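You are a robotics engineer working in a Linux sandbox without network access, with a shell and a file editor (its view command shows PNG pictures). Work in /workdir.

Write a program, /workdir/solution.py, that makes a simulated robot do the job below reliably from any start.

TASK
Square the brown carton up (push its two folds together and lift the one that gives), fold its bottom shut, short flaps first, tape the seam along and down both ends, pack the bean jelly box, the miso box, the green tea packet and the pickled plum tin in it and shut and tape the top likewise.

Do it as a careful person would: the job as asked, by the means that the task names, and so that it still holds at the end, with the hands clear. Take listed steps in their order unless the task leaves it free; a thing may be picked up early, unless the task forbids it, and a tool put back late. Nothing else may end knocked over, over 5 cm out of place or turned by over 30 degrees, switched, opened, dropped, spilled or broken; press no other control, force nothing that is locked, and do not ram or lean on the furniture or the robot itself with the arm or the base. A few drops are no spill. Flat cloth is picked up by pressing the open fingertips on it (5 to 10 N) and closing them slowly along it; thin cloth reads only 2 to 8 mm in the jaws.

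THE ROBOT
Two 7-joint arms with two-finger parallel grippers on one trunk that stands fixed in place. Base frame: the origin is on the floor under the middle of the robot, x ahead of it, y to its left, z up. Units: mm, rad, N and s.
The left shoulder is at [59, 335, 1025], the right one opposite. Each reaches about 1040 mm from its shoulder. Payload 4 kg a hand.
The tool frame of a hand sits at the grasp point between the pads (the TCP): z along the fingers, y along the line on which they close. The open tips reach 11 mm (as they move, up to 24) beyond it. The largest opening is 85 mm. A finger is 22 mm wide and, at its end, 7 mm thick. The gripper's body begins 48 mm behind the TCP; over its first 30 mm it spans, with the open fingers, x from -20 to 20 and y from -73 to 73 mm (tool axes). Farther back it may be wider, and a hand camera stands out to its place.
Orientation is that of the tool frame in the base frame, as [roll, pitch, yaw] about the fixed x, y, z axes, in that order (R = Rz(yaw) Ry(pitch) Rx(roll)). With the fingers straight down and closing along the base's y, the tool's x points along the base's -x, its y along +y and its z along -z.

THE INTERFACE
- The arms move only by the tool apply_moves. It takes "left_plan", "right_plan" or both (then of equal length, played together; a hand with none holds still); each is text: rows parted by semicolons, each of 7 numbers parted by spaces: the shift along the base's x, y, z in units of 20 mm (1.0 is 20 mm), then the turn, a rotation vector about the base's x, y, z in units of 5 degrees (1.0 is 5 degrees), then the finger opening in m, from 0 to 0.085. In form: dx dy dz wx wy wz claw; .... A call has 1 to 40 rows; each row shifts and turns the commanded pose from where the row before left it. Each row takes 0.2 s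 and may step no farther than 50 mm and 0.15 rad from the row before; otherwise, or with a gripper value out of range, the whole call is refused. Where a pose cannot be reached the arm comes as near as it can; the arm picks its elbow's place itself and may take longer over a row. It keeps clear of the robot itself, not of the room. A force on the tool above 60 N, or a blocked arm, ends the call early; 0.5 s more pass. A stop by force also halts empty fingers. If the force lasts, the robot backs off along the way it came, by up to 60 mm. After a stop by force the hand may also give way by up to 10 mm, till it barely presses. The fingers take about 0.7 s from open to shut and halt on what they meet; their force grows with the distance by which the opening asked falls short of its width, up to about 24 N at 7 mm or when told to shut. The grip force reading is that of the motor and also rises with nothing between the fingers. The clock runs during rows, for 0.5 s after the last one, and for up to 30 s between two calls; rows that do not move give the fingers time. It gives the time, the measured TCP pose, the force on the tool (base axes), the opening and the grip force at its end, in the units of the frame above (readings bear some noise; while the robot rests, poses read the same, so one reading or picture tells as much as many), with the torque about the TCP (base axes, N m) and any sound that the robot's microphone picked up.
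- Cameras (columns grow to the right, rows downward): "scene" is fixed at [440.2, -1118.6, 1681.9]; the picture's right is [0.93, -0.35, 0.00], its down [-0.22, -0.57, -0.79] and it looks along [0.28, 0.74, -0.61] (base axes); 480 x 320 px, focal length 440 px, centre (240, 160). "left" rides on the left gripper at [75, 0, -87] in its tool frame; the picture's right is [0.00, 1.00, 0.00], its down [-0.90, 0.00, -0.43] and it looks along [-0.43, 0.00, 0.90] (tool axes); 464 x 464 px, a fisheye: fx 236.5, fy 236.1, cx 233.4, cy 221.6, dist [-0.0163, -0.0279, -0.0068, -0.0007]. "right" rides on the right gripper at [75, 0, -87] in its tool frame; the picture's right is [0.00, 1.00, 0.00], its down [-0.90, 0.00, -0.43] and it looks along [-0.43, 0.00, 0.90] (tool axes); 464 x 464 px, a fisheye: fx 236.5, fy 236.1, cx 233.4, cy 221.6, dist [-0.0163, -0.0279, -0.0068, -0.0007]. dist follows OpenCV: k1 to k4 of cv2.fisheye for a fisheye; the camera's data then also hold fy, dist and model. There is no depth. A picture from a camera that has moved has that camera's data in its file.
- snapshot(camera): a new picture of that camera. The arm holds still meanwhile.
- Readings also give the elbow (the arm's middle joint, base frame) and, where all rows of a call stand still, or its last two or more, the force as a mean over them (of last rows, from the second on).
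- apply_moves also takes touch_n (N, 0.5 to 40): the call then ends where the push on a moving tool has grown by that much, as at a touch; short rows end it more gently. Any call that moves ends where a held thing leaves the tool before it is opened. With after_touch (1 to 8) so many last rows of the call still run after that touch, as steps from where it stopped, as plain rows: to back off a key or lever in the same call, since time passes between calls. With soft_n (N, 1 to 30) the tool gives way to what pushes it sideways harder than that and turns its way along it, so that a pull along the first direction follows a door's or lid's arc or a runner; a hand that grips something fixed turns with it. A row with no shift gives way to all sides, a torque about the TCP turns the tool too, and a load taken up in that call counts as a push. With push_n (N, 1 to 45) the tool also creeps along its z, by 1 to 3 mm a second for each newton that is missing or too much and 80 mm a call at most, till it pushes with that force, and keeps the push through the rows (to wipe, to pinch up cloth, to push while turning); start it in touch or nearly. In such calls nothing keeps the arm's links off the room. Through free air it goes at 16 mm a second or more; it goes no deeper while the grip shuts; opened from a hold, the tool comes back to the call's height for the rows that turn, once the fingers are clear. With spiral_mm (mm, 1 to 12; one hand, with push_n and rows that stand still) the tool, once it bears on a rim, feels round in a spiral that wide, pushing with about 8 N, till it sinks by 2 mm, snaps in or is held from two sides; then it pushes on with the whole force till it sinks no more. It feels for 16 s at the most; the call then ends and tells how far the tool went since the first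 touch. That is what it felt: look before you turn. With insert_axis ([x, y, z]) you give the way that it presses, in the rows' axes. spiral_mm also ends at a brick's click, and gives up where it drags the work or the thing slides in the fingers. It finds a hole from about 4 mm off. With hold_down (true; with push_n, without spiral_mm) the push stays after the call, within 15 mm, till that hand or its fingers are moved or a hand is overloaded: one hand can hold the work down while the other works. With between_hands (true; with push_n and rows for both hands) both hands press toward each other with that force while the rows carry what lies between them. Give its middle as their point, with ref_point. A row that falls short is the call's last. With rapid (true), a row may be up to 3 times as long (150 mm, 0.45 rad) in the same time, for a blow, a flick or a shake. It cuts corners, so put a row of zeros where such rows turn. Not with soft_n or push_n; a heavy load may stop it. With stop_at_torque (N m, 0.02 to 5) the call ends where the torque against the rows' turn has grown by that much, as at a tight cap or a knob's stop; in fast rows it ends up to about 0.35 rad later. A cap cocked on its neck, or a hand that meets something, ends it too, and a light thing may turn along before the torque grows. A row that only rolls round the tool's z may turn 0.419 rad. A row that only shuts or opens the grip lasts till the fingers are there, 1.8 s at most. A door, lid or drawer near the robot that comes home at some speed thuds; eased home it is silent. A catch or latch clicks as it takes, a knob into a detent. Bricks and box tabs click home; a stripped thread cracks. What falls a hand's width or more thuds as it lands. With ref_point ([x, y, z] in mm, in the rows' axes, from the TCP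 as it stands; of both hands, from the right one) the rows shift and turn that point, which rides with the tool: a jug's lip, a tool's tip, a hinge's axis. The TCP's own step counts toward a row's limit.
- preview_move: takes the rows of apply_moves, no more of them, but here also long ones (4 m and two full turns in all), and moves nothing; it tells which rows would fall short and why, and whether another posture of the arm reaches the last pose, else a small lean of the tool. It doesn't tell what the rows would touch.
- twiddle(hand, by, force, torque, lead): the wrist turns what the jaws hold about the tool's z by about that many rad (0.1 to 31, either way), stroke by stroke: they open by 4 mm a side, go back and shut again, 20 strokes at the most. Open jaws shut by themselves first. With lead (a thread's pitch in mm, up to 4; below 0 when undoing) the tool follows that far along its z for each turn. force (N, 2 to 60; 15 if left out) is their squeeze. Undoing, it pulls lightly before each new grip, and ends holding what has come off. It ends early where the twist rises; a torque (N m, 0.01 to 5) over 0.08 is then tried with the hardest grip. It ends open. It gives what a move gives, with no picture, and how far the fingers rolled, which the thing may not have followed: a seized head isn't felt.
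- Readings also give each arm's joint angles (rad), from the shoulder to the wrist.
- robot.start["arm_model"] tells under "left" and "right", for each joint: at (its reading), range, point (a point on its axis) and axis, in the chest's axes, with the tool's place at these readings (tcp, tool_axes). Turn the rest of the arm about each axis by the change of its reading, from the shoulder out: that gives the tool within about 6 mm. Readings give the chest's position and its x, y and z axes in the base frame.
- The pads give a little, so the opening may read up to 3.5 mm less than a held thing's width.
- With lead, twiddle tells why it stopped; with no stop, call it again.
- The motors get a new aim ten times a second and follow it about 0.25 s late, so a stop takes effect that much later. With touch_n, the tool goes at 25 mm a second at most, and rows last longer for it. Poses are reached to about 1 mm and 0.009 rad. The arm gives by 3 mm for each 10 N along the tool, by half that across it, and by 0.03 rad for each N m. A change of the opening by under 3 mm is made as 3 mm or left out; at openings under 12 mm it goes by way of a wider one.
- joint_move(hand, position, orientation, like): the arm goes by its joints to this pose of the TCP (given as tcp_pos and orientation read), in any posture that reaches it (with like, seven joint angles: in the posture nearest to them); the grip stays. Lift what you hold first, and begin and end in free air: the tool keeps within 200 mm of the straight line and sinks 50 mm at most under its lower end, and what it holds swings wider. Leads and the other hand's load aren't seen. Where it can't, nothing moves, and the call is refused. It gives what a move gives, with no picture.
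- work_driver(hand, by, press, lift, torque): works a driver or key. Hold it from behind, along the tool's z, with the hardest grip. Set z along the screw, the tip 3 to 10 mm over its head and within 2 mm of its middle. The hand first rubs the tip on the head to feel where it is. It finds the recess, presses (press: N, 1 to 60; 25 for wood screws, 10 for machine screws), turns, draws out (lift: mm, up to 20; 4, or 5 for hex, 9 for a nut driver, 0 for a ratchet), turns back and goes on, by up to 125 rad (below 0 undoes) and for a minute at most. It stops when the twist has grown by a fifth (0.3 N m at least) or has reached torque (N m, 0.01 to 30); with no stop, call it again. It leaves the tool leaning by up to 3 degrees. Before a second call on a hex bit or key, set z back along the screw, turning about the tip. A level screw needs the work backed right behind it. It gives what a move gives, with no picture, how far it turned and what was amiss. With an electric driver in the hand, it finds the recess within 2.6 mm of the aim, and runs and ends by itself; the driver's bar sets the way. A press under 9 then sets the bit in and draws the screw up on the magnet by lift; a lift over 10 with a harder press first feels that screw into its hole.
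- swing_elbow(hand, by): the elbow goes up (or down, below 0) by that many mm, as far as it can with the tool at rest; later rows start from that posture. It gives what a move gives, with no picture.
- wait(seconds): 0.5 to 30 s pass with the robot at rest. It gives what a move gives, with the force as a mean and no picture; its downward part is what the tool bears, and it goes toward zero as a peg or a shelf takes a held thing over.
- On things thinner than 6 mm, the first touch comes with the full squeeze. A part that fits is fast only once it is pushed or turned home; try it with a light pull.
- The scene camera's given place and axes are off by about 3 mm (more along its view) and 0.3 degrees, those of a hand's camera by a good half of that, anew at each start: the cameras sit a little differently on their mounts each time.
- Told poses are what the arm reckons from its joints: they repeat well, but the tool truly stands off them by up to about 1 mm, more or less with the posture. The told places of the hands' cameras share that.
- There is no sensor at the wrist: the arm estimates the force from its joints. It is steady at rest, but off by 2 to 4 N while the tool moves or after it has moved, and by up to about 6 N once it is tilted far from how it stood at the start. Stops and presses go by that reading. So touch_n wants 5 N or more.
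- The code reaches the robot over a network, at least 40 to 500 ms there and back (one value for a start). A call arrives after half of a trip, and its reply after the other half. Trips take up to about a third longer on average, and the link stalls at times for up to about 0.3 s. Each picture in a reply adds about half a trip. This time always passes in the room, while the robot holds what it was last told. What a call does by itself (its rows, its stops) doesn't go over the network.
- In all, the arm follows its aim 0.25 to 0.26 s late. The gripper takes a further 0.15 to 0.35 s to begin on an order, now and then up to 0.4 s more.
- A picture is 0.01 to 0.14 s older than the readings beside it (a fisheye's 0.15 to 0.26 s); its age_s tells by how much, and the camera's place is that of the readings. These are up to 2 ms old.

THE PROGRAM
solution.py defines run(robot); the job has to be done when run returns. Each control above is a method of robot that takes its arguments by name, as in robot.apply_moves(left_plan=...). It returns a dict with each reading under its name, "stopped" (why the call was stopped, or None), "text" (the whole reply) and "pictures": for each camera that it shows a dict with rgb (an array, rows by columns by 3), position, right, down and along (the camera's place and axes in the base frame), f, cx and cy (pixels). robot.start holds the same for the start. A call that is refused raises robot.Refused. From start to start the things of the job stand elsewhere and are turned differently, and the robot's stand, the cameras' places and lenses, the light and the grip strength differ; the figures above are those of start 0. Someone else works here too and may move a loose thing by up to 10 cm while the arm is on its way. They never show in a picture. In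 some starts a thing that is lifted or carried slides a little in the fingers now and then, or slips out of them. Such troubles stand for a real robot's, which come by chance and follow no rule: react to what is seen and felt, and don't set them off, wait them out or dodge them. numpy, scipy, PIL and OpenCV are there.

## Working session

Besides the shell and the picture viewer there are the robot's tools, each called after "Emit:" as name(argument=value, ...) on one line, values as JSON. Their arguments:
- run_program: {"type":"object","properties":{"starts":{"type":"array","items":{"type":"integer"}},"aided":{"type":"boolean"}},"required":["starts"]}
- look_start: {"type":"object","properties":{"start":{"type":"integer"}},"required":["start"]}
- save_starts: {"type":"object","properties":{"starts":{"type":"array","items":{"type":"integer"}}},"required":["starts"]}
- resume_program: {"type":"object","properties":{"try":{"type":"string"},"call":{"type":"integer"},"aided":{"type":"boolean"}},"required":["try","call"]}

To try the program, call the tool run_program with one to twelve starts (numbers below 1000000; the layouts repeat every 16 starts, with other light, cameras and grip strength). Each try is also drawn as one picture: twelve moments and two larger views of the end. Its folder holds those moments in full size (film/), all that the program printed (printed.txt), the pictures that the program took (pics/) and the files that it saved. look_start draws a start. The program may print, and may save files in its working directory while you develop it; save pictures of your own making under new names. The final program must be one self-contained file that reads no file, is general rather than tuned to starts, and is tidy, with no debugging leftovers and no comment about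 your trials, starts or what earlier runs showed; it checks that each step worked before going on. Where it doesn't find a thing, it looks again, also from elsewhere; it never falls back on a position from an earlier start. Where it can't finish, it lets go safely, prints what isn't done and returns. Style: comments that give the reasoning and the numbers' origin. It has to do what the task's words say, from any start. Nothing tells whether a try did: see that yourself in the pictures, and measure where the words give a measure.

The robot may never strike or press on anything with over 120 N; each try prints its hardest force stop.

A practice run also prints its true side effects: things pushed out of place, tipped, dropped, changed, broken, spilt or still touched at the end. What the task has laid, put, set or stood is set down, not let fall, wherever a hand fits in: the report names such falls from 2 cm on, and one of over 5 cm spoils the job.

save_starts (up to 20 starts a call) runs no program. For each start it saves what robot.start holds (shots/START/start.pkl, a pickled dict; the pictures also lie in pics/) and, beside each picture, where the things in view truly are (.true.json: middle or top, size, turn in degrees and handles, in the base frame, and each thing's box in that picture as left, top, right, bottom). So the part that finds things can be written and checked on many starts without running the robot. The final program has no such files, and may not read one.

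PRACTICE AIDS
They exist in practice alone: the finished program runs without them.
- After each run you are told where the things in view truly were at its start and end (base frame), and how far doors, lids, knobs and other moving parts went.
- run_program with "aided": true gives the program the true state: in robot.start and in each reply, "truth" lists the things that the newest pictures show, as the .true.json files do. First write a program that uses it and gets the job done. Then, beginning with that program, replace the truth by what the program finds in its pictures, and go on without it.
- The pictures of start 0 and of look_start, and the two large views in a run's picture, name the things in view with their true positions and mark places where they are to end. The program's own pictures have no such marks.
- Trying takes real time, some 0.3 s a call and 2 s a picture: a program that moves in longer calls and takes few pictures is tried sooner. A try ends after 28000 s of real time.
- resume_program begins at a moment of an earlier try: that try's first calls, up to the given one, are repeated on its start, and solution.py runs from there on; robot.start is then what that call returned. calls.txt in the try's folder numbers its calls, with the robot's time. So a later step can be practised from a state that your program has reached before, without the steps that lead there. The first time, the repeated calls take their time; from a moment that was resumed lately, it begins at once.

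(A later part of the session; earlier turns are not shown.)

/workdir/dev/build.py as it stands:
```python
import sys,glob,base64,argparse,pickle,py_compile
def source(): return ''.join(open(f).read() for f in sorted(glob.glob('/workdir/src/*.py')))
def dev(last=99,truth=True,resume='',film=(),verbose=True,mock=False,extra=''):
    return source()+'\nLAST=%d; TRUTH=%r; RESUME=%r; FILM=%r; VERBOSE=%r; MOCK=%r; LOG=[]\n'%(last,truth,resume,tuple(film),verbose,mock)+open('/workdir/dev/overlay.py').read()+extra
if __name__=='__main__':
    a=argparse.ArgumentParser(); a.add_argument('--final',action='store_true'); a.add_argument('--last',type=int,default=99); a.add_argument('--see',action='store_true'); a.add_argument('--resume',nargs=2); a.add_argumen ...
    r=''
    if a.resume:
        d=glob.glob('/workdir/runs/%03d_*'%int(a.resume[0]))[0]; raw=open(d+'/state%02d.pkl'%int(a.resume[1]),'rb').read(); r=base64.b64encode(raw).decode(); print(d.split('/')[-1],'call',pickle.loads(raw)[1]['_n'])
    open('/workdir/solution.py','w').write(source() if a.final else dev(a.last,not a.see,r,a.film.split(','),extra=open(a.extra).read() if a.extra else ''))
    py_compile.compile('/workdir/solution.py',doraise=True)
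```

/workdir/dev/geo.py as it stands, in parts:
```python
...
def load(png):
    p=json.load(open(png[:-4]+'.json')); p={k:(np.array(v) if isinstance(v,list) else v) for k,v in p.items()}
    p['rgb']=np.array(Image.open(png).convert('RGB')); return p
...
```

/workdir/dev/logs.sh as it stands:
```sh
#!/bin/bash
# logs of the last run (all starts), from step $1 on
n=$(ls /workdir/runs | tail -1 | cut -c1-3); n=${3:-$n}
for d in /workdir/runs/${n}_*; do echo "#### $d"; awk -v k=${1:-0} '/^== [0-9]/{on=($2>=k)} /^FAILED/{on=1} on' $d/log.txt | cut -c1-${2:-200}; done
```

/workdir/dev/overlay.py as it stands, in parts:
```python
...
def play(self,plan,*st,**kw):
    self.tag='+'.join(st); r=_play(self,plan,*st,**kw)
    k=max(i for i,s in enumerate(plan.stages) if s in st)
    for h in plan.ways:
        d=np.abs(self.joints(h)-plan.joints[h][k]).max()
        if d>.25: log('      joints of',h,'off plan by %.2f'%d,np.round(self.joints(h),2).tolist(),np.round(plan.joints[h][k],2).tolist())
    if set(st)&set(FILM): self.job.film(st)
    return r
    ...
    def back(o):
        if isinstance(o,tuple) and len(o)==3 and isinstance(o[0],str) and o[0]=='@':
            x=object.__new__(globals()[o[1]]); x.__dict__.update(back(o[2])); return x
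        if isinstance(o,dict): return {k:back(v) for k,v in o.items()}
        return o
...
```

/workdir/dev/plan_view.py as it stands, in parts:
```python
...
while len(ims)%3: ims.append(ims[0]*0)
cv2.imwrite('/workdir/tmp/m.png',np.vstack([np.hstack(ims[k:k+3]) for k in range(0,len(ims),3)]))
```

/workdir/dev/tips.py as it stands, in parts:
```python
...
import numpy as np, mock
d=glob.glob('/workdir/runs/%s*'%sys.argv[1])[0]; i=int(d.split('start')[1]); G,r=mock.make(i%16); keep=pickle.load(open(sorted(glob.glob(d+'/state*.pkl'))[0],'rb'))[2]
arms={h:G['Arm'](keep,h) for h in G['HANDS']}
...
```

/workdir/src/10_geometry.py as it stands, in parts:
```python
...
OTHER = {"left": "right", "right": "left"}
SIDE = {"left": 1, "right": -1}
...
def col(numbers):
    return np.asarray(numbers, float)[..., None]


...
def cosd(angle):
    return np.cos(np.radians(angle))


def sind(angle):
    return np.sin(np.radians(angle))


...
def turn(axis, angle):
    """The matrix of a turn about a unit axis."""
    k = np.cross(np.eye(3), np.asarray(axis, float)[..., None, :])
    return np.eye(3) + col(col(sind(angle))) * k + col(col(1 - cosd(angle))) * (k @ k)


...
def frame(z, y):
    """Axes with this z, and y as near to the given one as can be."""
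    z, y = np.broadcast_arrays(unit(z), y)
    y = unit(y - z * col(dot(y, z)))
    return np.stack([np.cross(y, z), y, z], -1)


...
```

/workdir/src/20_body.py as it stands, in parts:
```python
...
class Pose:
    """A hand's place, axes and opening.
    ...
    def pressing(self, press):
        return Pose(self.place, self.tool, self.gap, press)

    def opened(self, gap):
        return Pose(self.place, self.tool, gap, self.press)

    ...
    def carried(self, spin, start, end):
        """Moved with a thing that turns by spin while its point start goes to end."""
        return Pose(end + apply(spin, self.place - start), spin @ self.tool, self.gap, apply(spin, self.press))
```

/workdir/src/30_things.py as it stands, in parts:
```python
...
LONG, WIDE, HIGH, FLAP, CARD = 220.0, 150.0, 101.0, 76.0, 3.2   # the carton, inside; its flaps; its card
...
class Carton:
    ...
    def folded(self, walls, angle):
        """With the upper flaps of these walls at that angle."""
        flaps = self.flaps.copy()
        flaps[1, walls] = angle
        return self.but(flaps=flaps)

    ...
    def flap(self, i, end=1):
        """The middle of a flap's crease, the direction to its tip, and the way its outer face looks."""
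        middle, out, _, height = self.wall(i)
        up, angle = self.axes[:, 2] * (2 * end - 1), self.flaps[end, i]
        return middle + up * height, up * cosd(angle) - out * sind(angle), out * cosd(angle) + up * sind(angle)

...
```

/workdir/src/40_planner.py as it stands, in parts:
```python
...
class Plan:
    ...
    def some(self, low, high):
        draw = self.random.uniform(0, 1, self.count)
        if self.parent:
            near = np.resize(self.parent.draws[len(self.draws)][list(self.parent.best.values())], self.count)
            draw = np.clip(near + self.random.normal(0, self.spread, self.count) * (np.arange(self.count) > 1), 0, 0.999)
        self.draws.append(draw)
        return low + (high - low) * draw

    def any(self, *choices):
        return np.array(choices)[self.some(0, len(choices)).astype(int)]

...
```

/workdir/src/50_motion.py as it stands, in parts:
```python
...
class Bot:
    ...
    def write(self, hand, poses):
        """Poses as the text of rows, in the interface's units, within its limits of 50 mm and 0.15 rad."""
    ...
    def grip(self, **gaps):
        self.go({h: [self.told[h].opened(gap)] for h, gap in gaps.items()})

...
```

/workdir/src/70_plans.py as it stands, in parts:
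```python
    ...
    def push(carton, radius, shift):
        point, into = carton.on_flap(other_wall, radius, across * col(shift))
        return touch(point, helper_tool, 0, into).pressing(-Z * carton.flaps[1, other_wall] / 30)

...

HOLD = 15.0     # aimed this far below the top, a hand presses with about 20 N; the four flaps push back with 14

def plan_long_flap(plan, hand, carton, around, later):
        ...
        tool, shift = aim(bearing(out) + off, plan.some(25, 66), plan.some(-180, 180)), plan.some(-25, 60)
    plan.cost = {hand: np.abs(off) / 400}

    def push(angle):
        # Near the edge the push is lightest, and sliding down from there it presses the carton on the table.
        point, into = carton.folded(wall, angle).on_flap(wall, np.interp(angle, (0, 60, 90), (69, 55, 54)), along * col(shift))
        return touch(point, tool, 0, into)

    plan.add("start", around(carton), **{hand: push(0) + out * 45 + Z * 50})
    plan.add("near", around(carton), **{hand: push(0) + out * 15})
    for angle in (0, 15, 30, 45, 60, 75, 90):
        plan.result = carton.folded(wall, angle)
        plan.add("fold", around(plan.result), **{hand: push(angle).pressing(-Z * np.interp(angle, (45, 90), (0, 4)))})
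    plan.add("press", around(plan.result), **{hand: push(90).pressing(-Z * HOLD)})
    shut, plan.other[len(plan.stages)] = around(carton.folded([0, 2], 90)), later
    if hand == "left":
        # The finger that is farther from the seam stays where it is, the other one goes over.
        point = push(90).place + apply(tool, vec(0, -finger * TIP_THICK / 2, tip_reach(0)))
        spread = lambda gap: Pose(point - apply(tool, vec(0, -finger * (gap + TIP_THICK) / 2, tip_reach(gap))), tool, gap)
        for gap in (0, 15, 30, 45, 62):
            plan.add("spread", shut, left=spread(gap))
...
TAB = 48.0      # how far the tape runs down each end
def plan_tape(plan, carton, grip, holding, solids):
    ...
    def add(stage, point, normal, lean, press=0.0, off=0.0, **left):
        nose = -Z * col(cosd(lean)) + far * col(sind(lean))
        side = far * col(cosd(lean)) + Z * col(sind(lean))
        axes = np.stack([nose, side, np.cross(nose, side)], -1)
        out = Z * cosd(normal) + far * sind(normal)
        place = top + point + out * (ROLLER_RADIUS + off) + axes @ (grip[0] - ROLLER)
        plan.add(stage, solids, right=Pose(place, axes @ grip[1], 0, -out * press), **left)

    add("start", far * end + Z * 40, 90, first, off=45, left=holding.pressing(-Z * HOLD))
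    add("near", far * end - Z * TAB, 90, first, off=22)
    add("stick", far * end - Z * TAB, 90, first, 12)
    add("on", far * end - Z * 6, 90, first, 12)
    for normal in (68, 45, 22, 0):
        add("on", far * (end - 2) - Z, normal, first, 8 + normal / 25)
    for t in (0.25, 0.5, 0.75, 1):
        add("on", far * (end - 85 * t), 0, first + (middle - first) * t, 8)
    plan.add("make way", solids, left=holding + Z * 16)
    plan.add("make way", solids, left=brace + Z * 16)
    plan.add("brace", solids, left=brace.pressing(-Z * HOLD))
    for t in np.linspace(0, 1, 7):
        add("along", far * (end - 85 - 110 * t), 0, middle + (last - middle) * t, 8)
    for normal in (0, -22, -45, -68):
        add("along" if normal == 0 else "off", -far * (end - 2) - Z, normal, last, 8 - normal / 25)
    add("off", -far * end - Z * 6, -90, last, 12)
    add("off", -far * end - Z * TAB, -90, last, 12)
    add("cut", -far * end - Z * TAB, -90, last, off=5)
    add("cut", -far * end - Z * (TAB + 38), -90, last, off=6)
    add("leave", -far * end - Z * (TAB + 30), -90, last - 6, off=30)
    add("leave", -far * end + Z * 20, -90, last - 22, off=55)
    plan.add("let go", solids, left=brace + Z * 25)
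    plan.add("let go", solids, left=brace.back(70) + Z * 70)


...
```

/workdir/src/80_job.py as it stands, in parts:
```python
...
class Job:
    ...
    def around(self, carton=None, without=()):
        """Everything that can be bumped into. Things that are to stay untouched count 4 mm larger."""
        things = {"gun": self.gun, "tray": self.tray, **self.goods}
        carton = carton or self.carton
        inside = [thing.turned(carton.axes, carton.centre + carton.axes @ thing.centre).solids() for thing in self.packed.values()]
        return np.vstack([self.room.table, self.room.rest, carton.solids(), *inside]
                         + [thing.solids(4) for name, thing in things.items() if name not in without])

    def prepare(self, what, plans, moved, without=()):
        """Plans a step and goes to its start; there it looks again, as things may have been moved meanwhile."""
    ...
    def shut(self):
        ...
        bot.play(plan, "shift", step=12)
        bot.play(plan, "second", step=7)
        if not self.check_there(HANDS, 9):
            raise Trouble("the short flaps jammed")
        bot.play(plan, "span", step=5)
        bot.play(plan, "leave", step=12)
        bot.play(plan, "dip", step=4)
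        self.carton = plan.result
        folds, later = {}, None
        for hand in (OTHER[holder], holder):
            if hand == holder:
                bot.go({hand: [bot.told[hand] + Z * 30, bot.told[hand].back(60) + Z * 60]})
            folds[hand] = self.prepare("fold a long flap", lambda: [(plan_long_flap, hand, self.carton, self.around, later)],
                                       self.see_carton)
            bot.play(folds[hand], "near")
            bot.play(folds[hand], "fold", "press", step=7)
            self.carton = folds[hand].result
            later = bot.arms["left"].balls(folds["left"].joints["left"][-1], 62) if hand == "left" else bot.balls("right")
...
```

```bash
cd /workdir && python3 - <<'EOF'
import re
p='src/70_plans.py'; s=open(p).read()
s=s.replace('''HOLD = 15.0 ''','''SET = 0.55      # let go, a crease keeps this share of the farthest angle that it was folded to


def plan_crease(plan, hand, carton, around):
    """A hand pinches the long flap on its side near one end and bends it in by 60 degrees.

    Pushed on its face, a fresh long flap (0.62 N m) would shove the light carton away. Pinched, it
    can't; and from 60 degrees on, a push on its face goes down into the table more than sideways.
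    """
    gap, wall, bend = 30, 1 + SIDE[hand], 60
    crease, _, out = carton.flap(wall)
    end = carton.axes[:, 0] * col(plan.any(-1, -1, 1))
    lean, shift = plan.some(25, 85), plan.some(55, 92)
    tool = frame(-Z * col(cosd(lean)) - end * col(sind(lean)), out * col(plan.any(-1, 1)))
    pose = Pose(crease + Z * col(plan.some(54, 66)) + out * CARD / 2 + end * col(shift), tool, gap)
    bent = lambda angle: pose.carried(turn(np.cross(out, Z), angle), crease, crease)
    plan.add("start", around(carton), **{hand: pose.back(55) + Z * 40})
    plan.add("near", around(carton), **{hand: pose})
    for angle in (*np.linspace(0, bend, 6), bend * (1 + SET) / 2, bend * SET):
        plan.result = carton.folded(wall, angle)
        plan.add("bend", around(plan.result), **{hand: bent(angle).opened(CARD).pressing(-Z * 3)})
    plan.add("open", around(plan.result), **{hand: bent(bend * SET)})
    plan.add("leave", around(plan.result), **{hand: bent(bend * SET).back(65)})
    plan.add("leave", around(plan.result), **{hand: bent(bend * SET).back(75) + Z * 35 + out * 25})


HOLD = 15.0 ''')
s=s.replace('''    plan.add("start", around(carton), **{hand: push(0) + out * 45 + Z * 50})
    plan.add("near", around(carton), **{hand: push(0) + out * 15})
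    for angle in (0, 15, 30, 45, 60, 75, 90):
''','''    first = max(carton.flaps[1, wall] - 8, 0)
    plan.add("start", around(carton), **{hand: push(first) + out * 45 + Z * 50})
    plan.add("near", around(carton), **{hand: push(first) + out * 15})
    for angle in np.linspace(first, 90, 7):
''')
s=s.replace("plan.result = carton.folded(wall, angle)\n        plan.add(\"fold\"","plan.result = carton.folded(wall, max(angle, carton.flaps[1, wall]))\n        plan.add(\"fold\"")
open(p,'w').write(s)
p='src/80_job.py'; s=open(p).read()
s=s.replace('''        folds, later = {}, None
''','''        helper = OTHER[holder]
        plan = self.prepare("crease a long flap", lambda: [(plan_crease, helper, self.carton, self.around)], self.see_carton)
        bot.play(plan, "near", step=12)
        bot.grip(**{helper: 0})
        bot.play(plan, "bend", gap=0, step=6, angle=0.07)
        bot.play(plan, "open")
        bot.play(plan, "leave", step=12)
        self.carton = plan.result
        folds, later = {}, None
''').replace("for hand in (OTHER[holder], holder):","for hand in (helper, holder):")
open(p,'w').write(s)
EOF
time python3 dev/mock.py 1,4,3,11 6; for i in 1 4 3 11; do sed -n '/== 6/,$p' tmp/mock$i.txt | cut -c1-220; done
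```

```text
 1 spot [621. -85. 740.] -39.0 6:fold=0.59 | FAILED 6 shut the bottom Trouble('no way to crease a long flap (too little room)')  (66s)
      PLAN FAIL crease a long flap ['0.16>0.16>0.16>0.16']
           why: 0.16 l bend9 [ 7 -6 -4] s15 ; 0.29 l ease start0[-0.   0.3 -0.5  2.   1.9 -0.1  1.5]
 4 spot [618.5 -13.2 740. ] -30.0 6:fold=0.47 | FAILED 6 shut the bottom Trouble('no way to crease a long flap (too little room)')  (74s)
      PLAN FAIL crease a long flap ['0.17>0.17>0.17>0.17']
           why: 0.17 l bend9 [-7  6 -4] s15 ; 0.23 l ease start0[-0.6  0.2 -1.   2.1  1.5  0.1 -1.3]
 3 spot [ 373.8 -565.9  740. ] -33.0  | FAILED 2 bring the carton within reach Trouble('no free way for the arms')  (127s)
11 spot [637.7 235.5 740. ] -42.0 2:square=0.42 3:square=0.42 | FAILED 6 shut the bottom Trouble('no way to fold the short flaps (no room for the right hand)')  (114s)
      PLAN FAIL fold the short flaps ['room:right>room:right', 'room:right>room:right', 'room:right>room:right', 'room:right>room:right']
           why: left reach 285 first5 15 b[ 7  4 -4] s12 ; right reach 191 second24 57 b[ 7  3 19] s18 second25 24 b[   0    0 -102] s9 second26 7 b[   0    0 -102] s9 second27 1 b[   0    0 -102] s9 second28 0 b[  7  25 -27] s18
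           why: left reach 2498 ; right reach 75 second24 11 b[   0    0 -102] s9 second25 0 b[   0    0 -102] s9
           why: right reach 87 near3 1 b[ -6 -10 -16] s12 hook15 0 b[   0    0 -102] s9 ; left reach 2033
           why: right reach 149 near3 38 b[ -6  10 -16] s18 hook15 1 b[   0    0 -102] s9 dip45 0 b[   0    0 -102] s9 ; left reach 0
== 6 shut the bottom  call 40  t=133
 plan fold the short flaps =0.59 0.49>0.50>0.55>0.59 reach:left>reach:left reach:left>reach:left room:right>room:right 38s ['r az-128 ln4', 'l az150 ln54']
      why: 0.59 r dip44 [  56    0 -112] s9 ; 0.64 r reach start0 ; 0.71 r ease first11[ 0.3  0.7 -0.1  1.1  0.2  1.1 -2.7]
 PLAN FAIL crease a long flap ['0.16>0.16>0.16>0.16']
      why: 0.16 l bend9 [ 7 -6 -4] s15 ; 0.29 l ease start0[-0.   0.3 -0.5  2.   1.9 -0.1  1.5]
FAILED 6 shut the bottom Trouble('no way to crease a long flap (too little room)') 
== 6 shut the bottom  call 39  t=130
 plan fold the short flaps =0.47 0.42>0.42>0.44>0.47 reach:left>reach:left reach:left>reach:left reach:right>reach:right 38s ['r az-119 ln13', 'l az150 ln47']
      why: 0.47 r dip44 [  56    0 -112] s9 ; 0.53 r ease span34[ 0.1  0.9 -0.6  1.1 -2.8 -1.2  0.4] ; 0.67 r reach start0
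 PLAN FAIL crease a long flap ['0.17>0.17>0.17>0.17']
      why: 0.17 l bend9 [-7  6 -4] s15 ; 0.23 l ease start0[-0.6  0.2 -1.   2.1  1.5  0.1 -1.3]
FAILED 6 shut the bottom Trouble('no way to crease a long flap (too little room)') 
== 6 shut the bottom  call 29  t=105
 PLAN FAIL fold the short flaps ['room:right>room:right', 'room:right>room:right', 'room:right>room:right', 'room:right>room:right']
      why: left reach 285 first5 15 b[ 7  4 -4] s12 ; right reach 191 second24 57 b[ 7  3 19] s18 second25 24 b[   0    0 -102] s9 second26 7 b[   0    0 -102] s9 second27 1 b[   0    0 -102] s9 second28 0 b[  7  25 -27]
      why: left reach 2498 ; right reach 75 second24 11 b[   0    0 -102] s9 second25 0 b[   0    0 -102] s9
      why: right reach 87 near3 1 b[ -6 -10 -16] s12 hook15 0 b[   0    0 -102] s9 ; left reach 2033
      why: right reach 149 near3 38 b[ -6  10 -16] s18 hook15 1 b[   0    0 -102] s9 dip45 0 b[   0    0 -102] s9 ; left reach 0
FAILED 6 shut the bottom Trouble('no way to fold the short flaps (no room for the right hand)') 
real	3m14.870s
user	6m8.969s
sys	0m9.989s
```

```bash
cd /workdir && sed -i 's/bent(angle).opened(CARD).pressing/bent(angle).opened(12).pressing/' src/70_plans.py && python3 dev/build.py --last 9 --resume 31 6 --film dip,bend,leave,press,hold,on,off,cut
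```

```text
031_start1 call 60
```

Emit:
resume_program(try="031_start1", call=60, aided=true)

```text
start 1: the program ran to its end; ended at 454 s after 120 calls; force stops 0; side effects: none; picture: runs/038_start1/film.png
truly, at the start (base frame, mm): bean jelly box middle [635.0, 127.0, 758.0], turned 168.0 degrees; brown carton inside top [623.0, -94.0, 818.0], turned -104.0 degrees; miso box middle [691.0, 195.0, 764.0], turned 168.0 degrees; green tea packet middle [708.0, 275.0, 762.0], turned 168.0 degrees; pickled plum tin middle [606.0, 258.0, 765.0], turned 168.0 degrees; green tray middle [653.0, 207.0, 747.0], turned 168.0 degrees; brown carton back bottom flap middle [545.0, -230.0, 751.0], turned to 0.0 degrees (shut 90.0, open 0.0); brown carton front bottom flap middle [580.0, -84.0, 742.0], turned to 0.0 degrees (shut 90.0, open 0.0); brown carton back wall middle [631.0, -251.0, 751.0], turned to 178.0 degrees (shut 90.0, open 0.0); brown carton left bottom flap middle [592.0, -51.0, 748.0], turned to 0.0 degrees (shut 90.0, open 0.0); brown carton left wall middle [675.0, -71.0, 748.0], turned to 2.0 degrees (shut 90.0, open 0.0); brown carton back top flap middle [718.0, -271.0, 751.0], turned to 0.0 degrees (shut 90.0, open 0.0)
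truly, at the end (base frame, mm): brown carton middle [585.0, -146.0, 866.0], turned -36.0 degrees; brown carton inside top [630.0, -84.0, 911.0], turned -36.0 degrees; miso box middle [691.0, 195.0, 764.0], turned 168.0 degrees; green tea packet middle [708.0, 275.0, 762.0], turned 168.0 degrees; pickled plum tin middle [606.0, 258.0, 765.0], turned 168.0 degrees; red tape gun middle [702.0, -472.0, 769.0], turned 11.0 degrees; brown carton left bottom flap middle [572.0, -43.0, 913.0], turned to 90.0 degrees (shut 90.0, open 0.0); brown carton back bottom flap middle [656.0, -55.0, 917.0], turned to 90.3 degrees (shut 90.0, open 0.0); brown carton left wall middle [541.0, -19.0, 866.0], turned to 88.3 degrees (shut 90.0, open 0.0); brown carton front bottom flap middle [608.0, -115.0, 917.0], turned to 90.3 degrees (shut 90.0, open 0.0); brown carton back wall middle [679.0, -24.0, 866.0], turned to 91.7 degrees (shut 90.0, open 0.0); brown carton right bottom flap middle [692.0, -127.0, 913.0], turned to 90.0 degrees (shut 90.0, open 0.0); yellow t-shirt middle [885.0, -708.0, 772.0], its own corners (two of the hem, then the upper outer ends) [[879.0, -629.0, 741.0], [888.0, -702.0, 741.0], [786.0, -757.0, 741.0], [961.0, -654.0, 741.0]], the middle of its top edge [861.0, -792.0, 745.0], 20% lying open; brown carton right wall middle [723.0, -150.0, 866.0], turned to 88.3 degrees (shut 90.0, open 0.0); brown carton left top flap middle [541.0, -19.0, 782.0], turned to -0.0 degrees (shut 90.0, open 0.0); brown carton right top flap middle [722.0, -151.0, 782.0], turned to 0.0 degrees (shut 90.0, open 0.0)
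truly, parts that move: brown carton back bottom flap turns from 90 (shut) to 0 (open) degrees: 0 at the start, -0.2 to 90.9 on the way, 90.3 at the end; brown carton front bottom flap turns from 90 (shut) to 0 (open) degrees: 0 at the start, -0.4 to 90.3 on the way, 90.3 at the end; brown carton back wall turns from 90 (shut) to 0 (open) degrees: 178 at the start, 87.8 to 178 on the way, 91.7 at the end; brown carton left bottom flap turns from 90 (shut) to 0 (open) degrees: 0 at the start, 0 to 105.7 on the way, 90 at the end; brown carton left wall turns from 90 (shut) to 0 (open) degrees: 2 at the start, 2 to 92.2 on the way, 88.3 at the end; brown carton back top flap turns from 90 (shut) to 0 (open) degrees: 0 at the start, -0.1 to 3.1 on the way, 1.5 at the end; brown carton right bottom flap turns from 90 (shut) to 0 (open) degrees: 0 at the start, 0 to 107.8 on the way, 90 at the end; brown carton right wall turns from 90 (shut) to 0 (open) degrees: 82.9 at the start, 82.9 to 92.2 on the way, 88.3 at the end
```

```bash
cd /workdir && dev/logs.sh 6 220
```

```text
#### /workdir/runs/038_start1
== 6 shut the bottom  call 60  t=148
 plan fold the short flaps =0.58 0.47>0.48>0.54>0.58 reach:left>reach:left reach:left>reach:left reach:left>reach:left 41s ['r az-128 ln4', 'l az151 ln54']
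      why: 0.58 r dip45 [  56    0 -112] s9 ; 0.61 r reach start0 ; 0.72 r ease first11[ 0.3  0.7 -0.1  1.1  0.2  1.1 -2.7]
   70   200 first     R e[1 0 4] F[ 2 -3  4] g0 L e[-1  1  0] F[-4  2  2] g0 
   71   203 hook      R e[0 0 2] F[ 1 -2  6] g59 L e[0 0 0] F[-1  0  2] g0 
   72   205 shift     R e[0 0 2] F[ 1 -2  5] g59 L e[0 1 0] F[-1  1  3] g0 
   73   210 second    R e[ 2 -4  2] F[ 2 -5  3] g59 L e[1 1 4] F[-2  2  8] g0 
   74   216 span      R e[0 1 1] F[0 1 2] g85 L e[1 1 0] F[ 0 -1  6] g0 
      ## ribofl=94.8 lebofl=94.3 lewa=87.6 frtofl=1.4 off [4 9 0] [0 0 3]
   77   222 dip       R e[1 0 4] F[-2  0  7] g85 L e[0 0 0] F[-1  0  3] g0 
      ## ribofl=107.1 lebofl=105 lewa=87.6 frtofl=1.3 off [4 9 0] [0 0 3]
 plan crease a long flap =1.00 1.00 0s ['l az175 ln72']
   carton off by [ 4.4  8.  -0. ] 2.6 deg ribofl=107.8 lebofl=105.6 lewa=87.6 frtofl=1.3
 plan crease a long flap =1.00 0.87>1.00 1s ['l az177 ln72']
   92   253 bend      L e[ 0 -1  3] F[-2  1  6] g4 
      joints of left off plan by 0.65 [1.58, 1.54, 1.97, 2.08, -2.05, 1.14, -1.64] [1.63, 0.97, 1.42, 2.08, -2.24, 0.5, -1.05]
      ## ribofl=107.6 lebofl=105.7 babofl=33.2 lewa=87.5 frtofl=1.4 off [ 0 -1  0] [0 0 0]
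   94   254 open      L e[ 0  0 -1] F[-2  0  2] g30 
      joints of left off plan by 0.65 [1.58, 1.53, 1.97, 2.08, -2.05, 1.14, -1.64] [1.63, 0.97, 1.42, 2.08, -2.24, 0.5, -1.05]
      joints of left off plan by 0.91 [1.66, 1.36, 2.15, 2.16, -1.84, 1.22, -1.56] [1.83, 0.68, 1.55, 2.16, -2.02, 0.31, -1.04]
      ## ribofl=107.6 lebofl=105.6 babofl=26.5 lewa=87.5 frtofl=1.4 off [ 0 -1  0] [0 0 0]
 plan fold a long flap =1.00 1.00 1s ['l az89 ln44']
  105   277 fold+pres L e[ 1 -1 13] F[ 1  2 16] g0 
      ## babofl=90.9 lebofl=105.6 ribofl=107.6 lewa=88.1 frtofl=3.2 off [-1 -2  0] [0 0 0]
 plan fold a long flap =1.00 1.00 1s ['r az-126 ln50']
   carton off by [-2.6 -3.   0. ] 0.0 deg babofl=90.3 lebofl=90 ribofl=90 lewa=88 frtofl=3.7
 plan fold a long flap =1.00 1.00 1s ['r az-126 ln50']
  118   298 fold+pres R e[ 0  1 10] F[-2 -5 17] g0 
      ## babofl=90.3 frbofl=90.3 ribofl=90 lebofl=90 lewa=88 frtofl=1.4 batofl=2 off [1 3 0] [0 0 0]
  120   302 spread+ho L e[ 0  0 13] F[ 0  1 19] g63 
      ## lebofl=90 frbofl=90.3 ribofl=90 babofl=90.3 lewa=88 batofl=3.1 off [0 5 0] [0 0 0]
      ## lebofl=90 babofl=90.3 frbofl=90.3 lewa=88 ribofl=90 batofl=1.7 frtofl=1.7 off [0 3 0] [0 0 0]
== 7 take the tape gun  call 123  t=305
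 plan tape the seam =0.90 0.89>0.90 8s ['r az-143 ln65', 'l az97 ln44']
 plan take the tape gun =1.00 1.00 0s ['r az-169 ln30']
   jm right off by 0.87 [0.18, 1.23, -1.57, 0.33, 0.87, 0.87, 1.3] [-0.49, 1.38, -1.73, 0.92, 0.53, 0.59, 1.48] [-0.48, 1.19, -1.23, 0.92, -0.34, 0.58, 1.98] 
  140   357 on        R e[ 0 -1  0] F[0 0 1] g50 
      ## lebofl=90 babofl=90.3 frbofl=90.3 lewa=88 ribofl=90 batofl=1.6 frtofl=1.6 off [1 3 0] [0 0 0]
  143   363 up        R e[0 0 1] F[ 0  0 -4] g22 
   grip: gun centre in tool [ 40.6 -17.4  33.5] expected [ 41.6 -18.   24. ] yaw/tilt 11.0 11 gap 22.1
   pivoted by -9.5
== 8 tape the bottom  call 144  t=363
 plan tape the seam =1.00 1.00 3s ['r az-148 ln56', 'l az97 ln44']
   jm right off by 0.42 [-0.7, 1.13, -1.74, 0.94, -1.3, -0.69, 0.22] [-0.52, 1.13, -2.23, 1.42, -1.51, -1.35, 0.26] [-0.7, 0.85, -1.85, 1.42, -1.93, -0.94, 0.35] 
   grip: gun centre in tool [ 40.6 -17.3  32.6] expected [ 37.  -18.   30.6] yaw/tilt 112.0 92 gap 22.1
  154   389 near      R e[0 0 0] F[ 0 -2 -2] g22 L e[ 0 -2 13] F[ 0  1 19] g63 
  156   400 stick+on  R e[0 2 7] F[ 3 -2  9] g22 L e[ 0 -2 13] F[ 0  0 19] g63 heard: rip, rip, rip, ripheard: rip, rip
      ## lebofl=90 babofl=90.3 frbofl=90.3 lewa=88.4 ribofl=90 batofl=1.5 frtofl=1.6 off [0 3 0] [0 0 0]
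  158   402 make way  R e[0 2 7] F[ 3 -2  9] g22 L e[-1  0  0] F[0 0 2] g0 
  159   404 brace     R e[-1  2  7] F[ 3 -2  8] g22 L e[ 0  0 14] F[-4  4 20] g0 
  161   415 along+off R e[ 0  3 10] F[ 2  1 14] g32 L e[-1  0 14] F[-4  3 19] g0 heard: rip, rip, rip, ripheard: rip
      ## babofl=90.3 lebofl=90 frbofl=90.3 lewa=88.3 ribofl=90 frtofl=2.1 off [0 2 0] [0 0 0]
  163   419 cut       R e[0 3 9] F[ 1  0 13] g41 L e[-1  0 14] F[-5  3 20] g0 
      ## babofl=90.3 lebofl=90 frbofl=90.3 lewa=88.3 ribofl=90 frtofl=2.3 off [0 2 0] [0 0 0]
  165   424 leave     R e[0 2 0] F[ 1 -2 -4] g22 L e[-1  0 14] F[-5  3 20] g0 heard: snap
      ## babofl=90.3 lebofl=90 frbofl=90.3 lewa=88.3 ribofl=90 frtofl=2.1 off [1 2 0] [0 0 0]
  167   426 let go    R e[ 1  3 -1] F[ 1 -1 -4] g22 L e[0 1 0] F[0 1 2] g0 
== 9 put the tape gun back  call 167  t=426
   grip: gun centre in tool [ 54.1 -17.5  21.6] expected [ 37.  -18.   30.6] yaw/tilt -70.0 74 gap 22.1
   pivoted by 17.8
 plan put the tape gun back =1.00 1.00 0s ['r az-169 ln21']
   REFUSED joint_move it found no way there; nothing moved right [-0.07, 0.77, -1.84, 2.0, -1.41, -1.38, -0.98] [-0.58, 0.0, -2.26, 2.38, -0.98, -1.24, -1.3]
== END call 180 t=454 heard: rip, rip, rip, ripheard: rip, ripheard: rip, rip, rip, ripheard: ripheard: snap
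```

View /workdir/runs/038_start1/film.png

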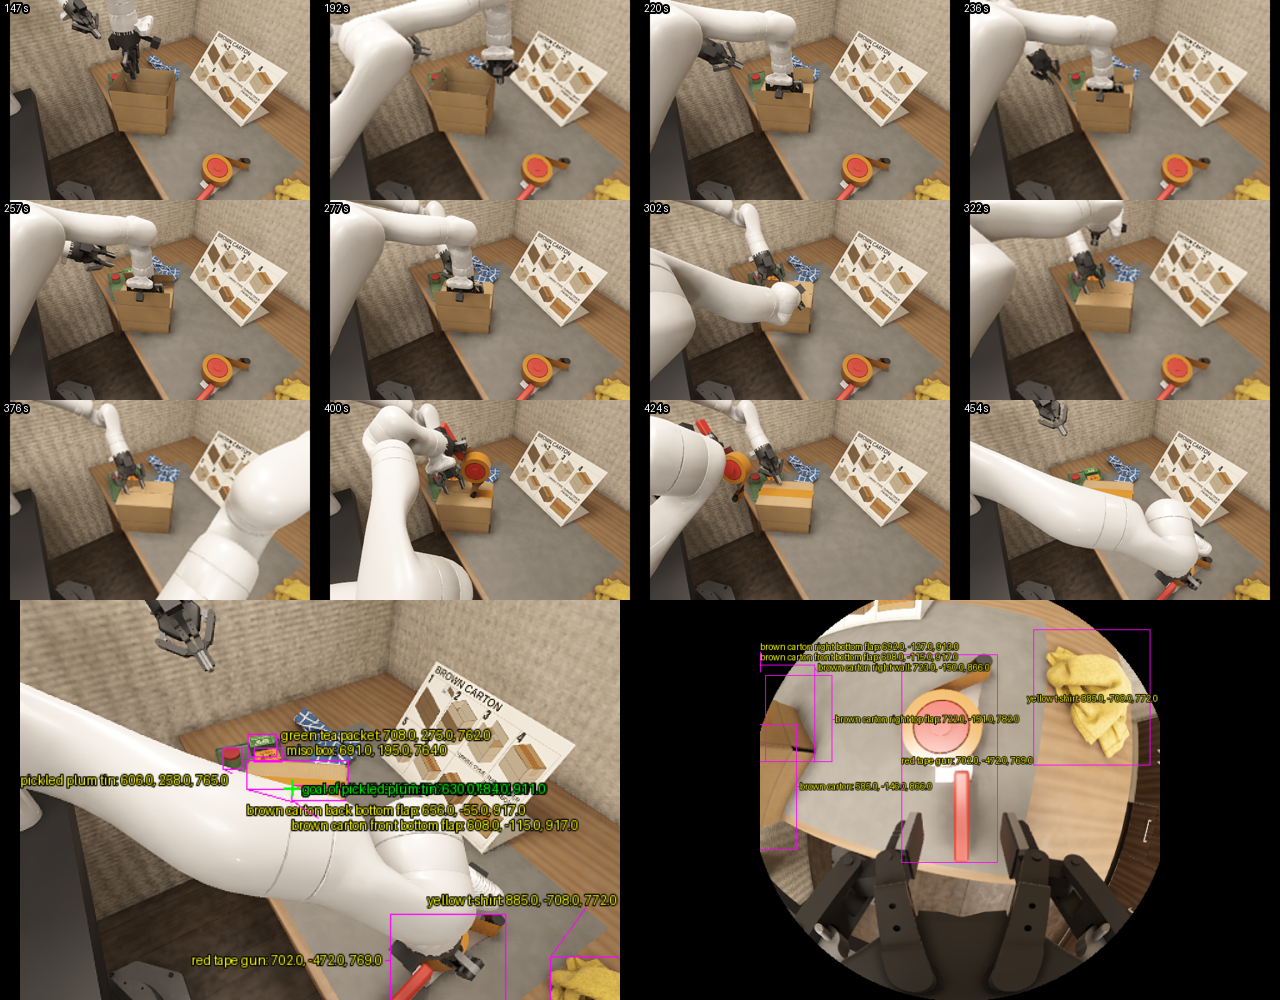

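```bash
cd /workdir && ls runs/038_start1 runs/038_start1/pics | tr '\n' ' '; cat > dev/shots.py <<'EOF'
import sys,glob,pickle,cv2,numpy as np
# dev/shots.py RUN n1,n2,.. [scale] [crop] [cols]
d=glob.glob('/workdir/runs/%s*'%sys.argv[1])[0]; sc=float(sys.argv[3]) if len(sys.argv)>3 else 1; k=tuple(map(int,sys.argv[4].split(','))) if len(sys.argv)>4 and sys.argv[4]!='-' else None; cols=int(sys.argv[5]) if len(sys.argv)>5 else 3
ims=[]
for n in sys.argv[2].split(','):
    s=pickle.load(open(d+'/shot%03d.pkl'%int(n),'rb')); im=cv2.imdecode(s['jpg'],1)[...,::-1]
    if k and s['cam']=='scene': im=im[k[1]:k[3],k[0]:k[2]]
    z=sc if s['cam']=='scene' or not k else 1
    im=cv2.resize(im,None,fx=z,fy=z,interpolation=cv2.INTER_CUBIC).copy(); cv2.putText(im,n+s['cam'],(3,14),0,.5,(0,255,255)); ims.append(im)
h=max(i.shape[0] for i in ims); w=max(i.shape[1] for i in ims); ims=[np.pad(i,((0,h-i.shape[0]),(0,w-i.shape[1]),(0,0))) for i in ims]; cols=min(cols,len(ims))
while len(ims)%cols: ims.append(ims[0]*0)
cv2.imwrite('/workdir/tmp/m.png',np.vstack([np.hstack(ims[k:k+cols]) for k in range(0,len(ims),cols)]))
EOF
python3 dev/shots.py 038 157,162,164,166 3.2 110,60,290,220 2
```

```text
runs/038_start1: calls.txt film film.png log.txt pics printed.txt shot067.pkl shot068.pkl shot076.pkl shot078.pkl shot085.pkl shot086.pkl shot088.pkl shot089.pkl shot093.pkl shot096.pkl shot102.pkl shot103.pkl shot106.pkl shot112.pkl shot113.pkl shot115.pkl shot116.pkl shot119.pkl shot121.pkl shot123.pkl shot138.pkl shot141.pkl shot144.pkl shot153.pkl shot157.pkl shot162.pkl shot164.pkl shot166.pkl shot168.pkl solution.py state06.pkl state07.pkl state08.pkl state09.pkl state10.pkl  runs/038_start1/pics: 079_right.json 079_right.png 088_left.json 088_left.png 089_right.json 089_right.png 099_scene.json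 099_scene.png 101_scene.json 101_scene.png 109_left.json 109_left.png 110_right.json 110_right.png 112_left.json 112_left.png 113_right.json 113_right.png 118_scene.json 118_scene.png 121_scene.json 121_scene.png 128_left.json 128_left.png 129_right.json 129_right.png 132_scene.json 132_scene.png 138_left.json 138_left.png 139_right.json 139_right.png 141_left.json 141_left.png 142_right.json 142_right.png 146_scene.json 146_scene.png 148_scene.json 148_scene.png 150_scene.json 150_scene.png 167_right.json 167_right.png 170_scene.json 170_scene.png 173_right.json 173_right.png 183_right.json 183_right.png 188_scene.json 188_scene.png 193_scene.json 193_scene.png 195_scene.json 195_scene.png 197_scene.json 197_scene.png 199_right.json 199_right.png 
```

View /workdir/tmp/m.png

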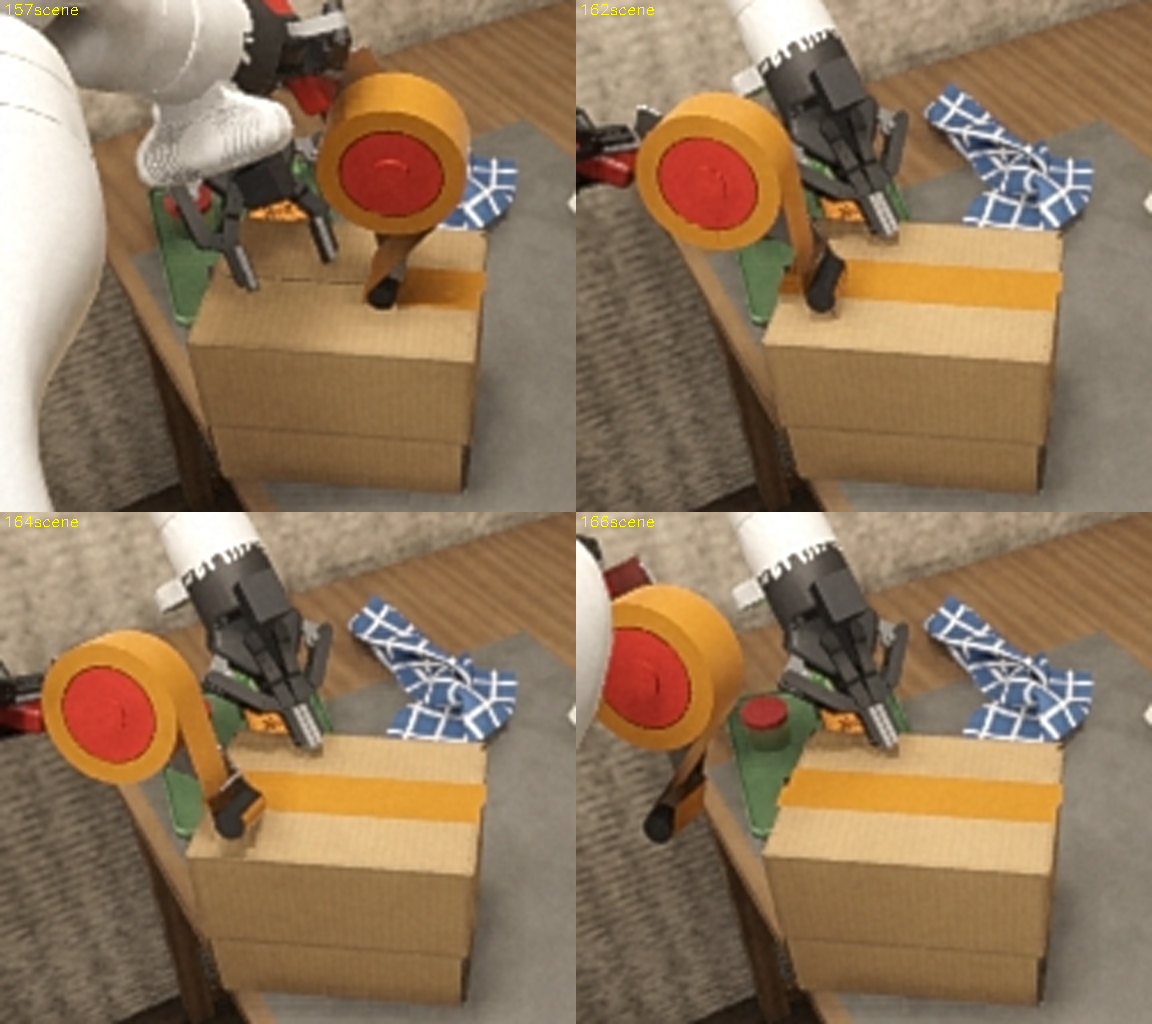

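```bash
cd /workdir && python3 - <<'EOF'
p='src/70_plans.py'; s=open(p).read()
old=s[s.index('    add("on", far * end - Z * 6, 90, first, 12)'):s.index('    for t in (0.25, 0.5, 0.75, 1):\n        add("on"')]
s=s.replace(old,'''    add("on", far * end - Z * 8, 90, first, 12)
    # Round an edge the push eases off: else the roller hangs on it, and the gun is prised out of line.
    for normal, press in ((75, 8), (45, 2), (15, 5)):
        add("on", far * end, normal, first, press)
    add("on", far * (end - 8), 0, first, 8)
''')
old=s[s.index('    for normal in (0, -22, -45, -68):'):s.index('    add("off", -far * end - Z * TAB, -90, last, 12)')]
s=s.replace(old,'''    add("along", -far * end, 0, last, 7)
    for normal, press in ((-25, 3), (-60, 0), (-85, 3)):
        add("off", -far * end, normal, last, press)
    add("off", -far * end - Z * 14, -90, last, 10)
''').replace('add("off", -far * end - Z * TAB, -90, last, 12)','add("off", -far * end - Z * TAB, -90, last, 10)')
open(p,'w').write(s)
EOF
python3 dev/build.py --last 21 --resume 38 8 --film off,cut,set,down,dip,hold
```

```text
038_start1 call 144
```

Emit:
resume_program(try="038_start1", call=144, aided=true)

```text
start 1: the program ran to its end; ended at 905 s after 220 calls; force stops 0; side effects: carton back top is still touched; carton front top is still touched; tape gun is still touched; tape gun does not stay where it was left; picture: runs/039_start1/film.png
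truly, at the start (base frame, mm): bean jelly box middle [635.0, 127.0, 758.0], turned 168.0 degrees; brown carton inside top [623.0, -94.0, 818.0], turned -104.0 degrees; miso box middle [691.0, 195.0, 764.0], turned 168.0 degrees; green tea packet middle [708.0, 275.0, 762.0], turned 168.0 degrees; pickled plum tin middle [606.0, 258.0, 765.0], turned 168.0 degrees; green tray middle [653.0, 207.0, 747.0], turned 168.0 degrees; brown carton back bottom flap middle [545.0, -230.0, 751.0], turned to 0.0 degrees (shut 90.0, open 0.0); brown carton front bottom flap middle [580.0, -84.0, 742.0], turned to 0.0 degrees (shut 90.0, open 0.0); brown carton back wall middle [631.0, -251.0, 751.0], turned to 178.0 degrees (shut 90.0, open 0.0); brown carton left bottom flap middle [592.0, -51.0, 748.0], turned to 0.0 degrees (shut 90.0, open 0.0); brown carton left wall middle [675.0, -71.0, 748.0], turned to 2.0 degrees (shut 90.0, open 0.0); brown carton back top flap middle [718.0, -271.0, 751.0], turned to 0.0 degrees (shut 90.0, open 0.0)
truly, at the end (base frame, mm): brown carton middle [582.0, -147.0, 792.0], turned 144.0 degrees; bean jelly box middle [662.0, -111.0, 801.0], turned 146.0 degrees; green tea packet middle [589.0, -57.0, 765.0], turned 144.0 degrees; pickled plum tin middle [588.0, -57.0, 804.0], turned 108.0 degrees; brown carton right top flap middle [566.0, -39.0, 839.0], turned to 89.6 degrees (shut 90.0, open 0.0); brown carton back top flap middle [645.0, -50.0, 845.0], turned to 86.9 degrees (shut 90.0, open 0.0); brown carton front top flap middle [604.0, -116.0, 845.0], turned to 87.5 degrees (shut 90.0, open 0.0); red tape gun middle [473.0, -1278.0, 834.0], turned -102.0 degrees; brown carton right wall middle [534.0, -18.0, 792.0], turned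 to 88.1 degrees (shut 90.0, open 0.0); brown carton back wall middle [668.0, -19.0, 792.0], turned to 91.9 degrees (shut 90.0, open 0.0); brown carton left top flap middle [684.0, -127.0, 839.0], turned to 89.6 degrees (shut 90.0, open 0.0); brown carton front bottom flap middle [604.0, -116.0, 742.0], turned to 90.0 degrees (shut 90.0, open 0.0); brown carton left bottom flap middle [684.0, -127.0, 745.0], turned to 89.7 degrees (shut 90.0, open 0.0); brown carton left wall middle [715.0, -149.0, 792.0], turned to 88.1 degrees (shut 90.0, open 0.0); green tray middle [653.0, 207.0, 747.0], turned 168.0 degrees; tea towel middle [896.0, 233.0, 757.0], its own corners [[934.0, 361.0, 741.0], [906.0, 267.0, 741.0], [786.0, 140.0, 741.0], [999.0, 177.0, 741.0]], 30% lying open
truly, parts that move: brown carton back bottom flap turns from 90 (shut) to 0 (open) degrees: 0 at the start, -0.2 to 90.9 on the way, 90 at the end; brown carton front bottom flap turns from 90 (shut) to 0 (open) degrees: 0 at the start, -0.4 to 90.3 on the way, 90 at the end; brown carton back wall turns from 90 (shut) to 0 (open) degrees: 178 at the start, 87.8 to 178 on the way, 91.9 at the end; brown carton left bottom flap turns from 90 (shut) to 0 (open) degrees: 0 at the start, 0 to 105.7 on the way, 89.7 at the end; brown carton left wall turns from 90 (shut) to 0 (open) degrees: 2 at the start, 2 to 92.2 on the way, 88.1 at the end; brown carton back top flap turns from 90 (shut) to 0 (open) degrees: 0 at the start, -0.1 to 90.7 on the way, 86.9 at the end; brown carton right bottom flap turns from 90 (shut) to 0 (open) degrees: 0 at the start, 0 to 107.8 on the way, 89.7 at the end; brown carton right wall turns from 90 (shut) to 0 (open) degrees: 82.9 at the start, 82.9 to 92.2 on the way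, 88.1 at the end
```

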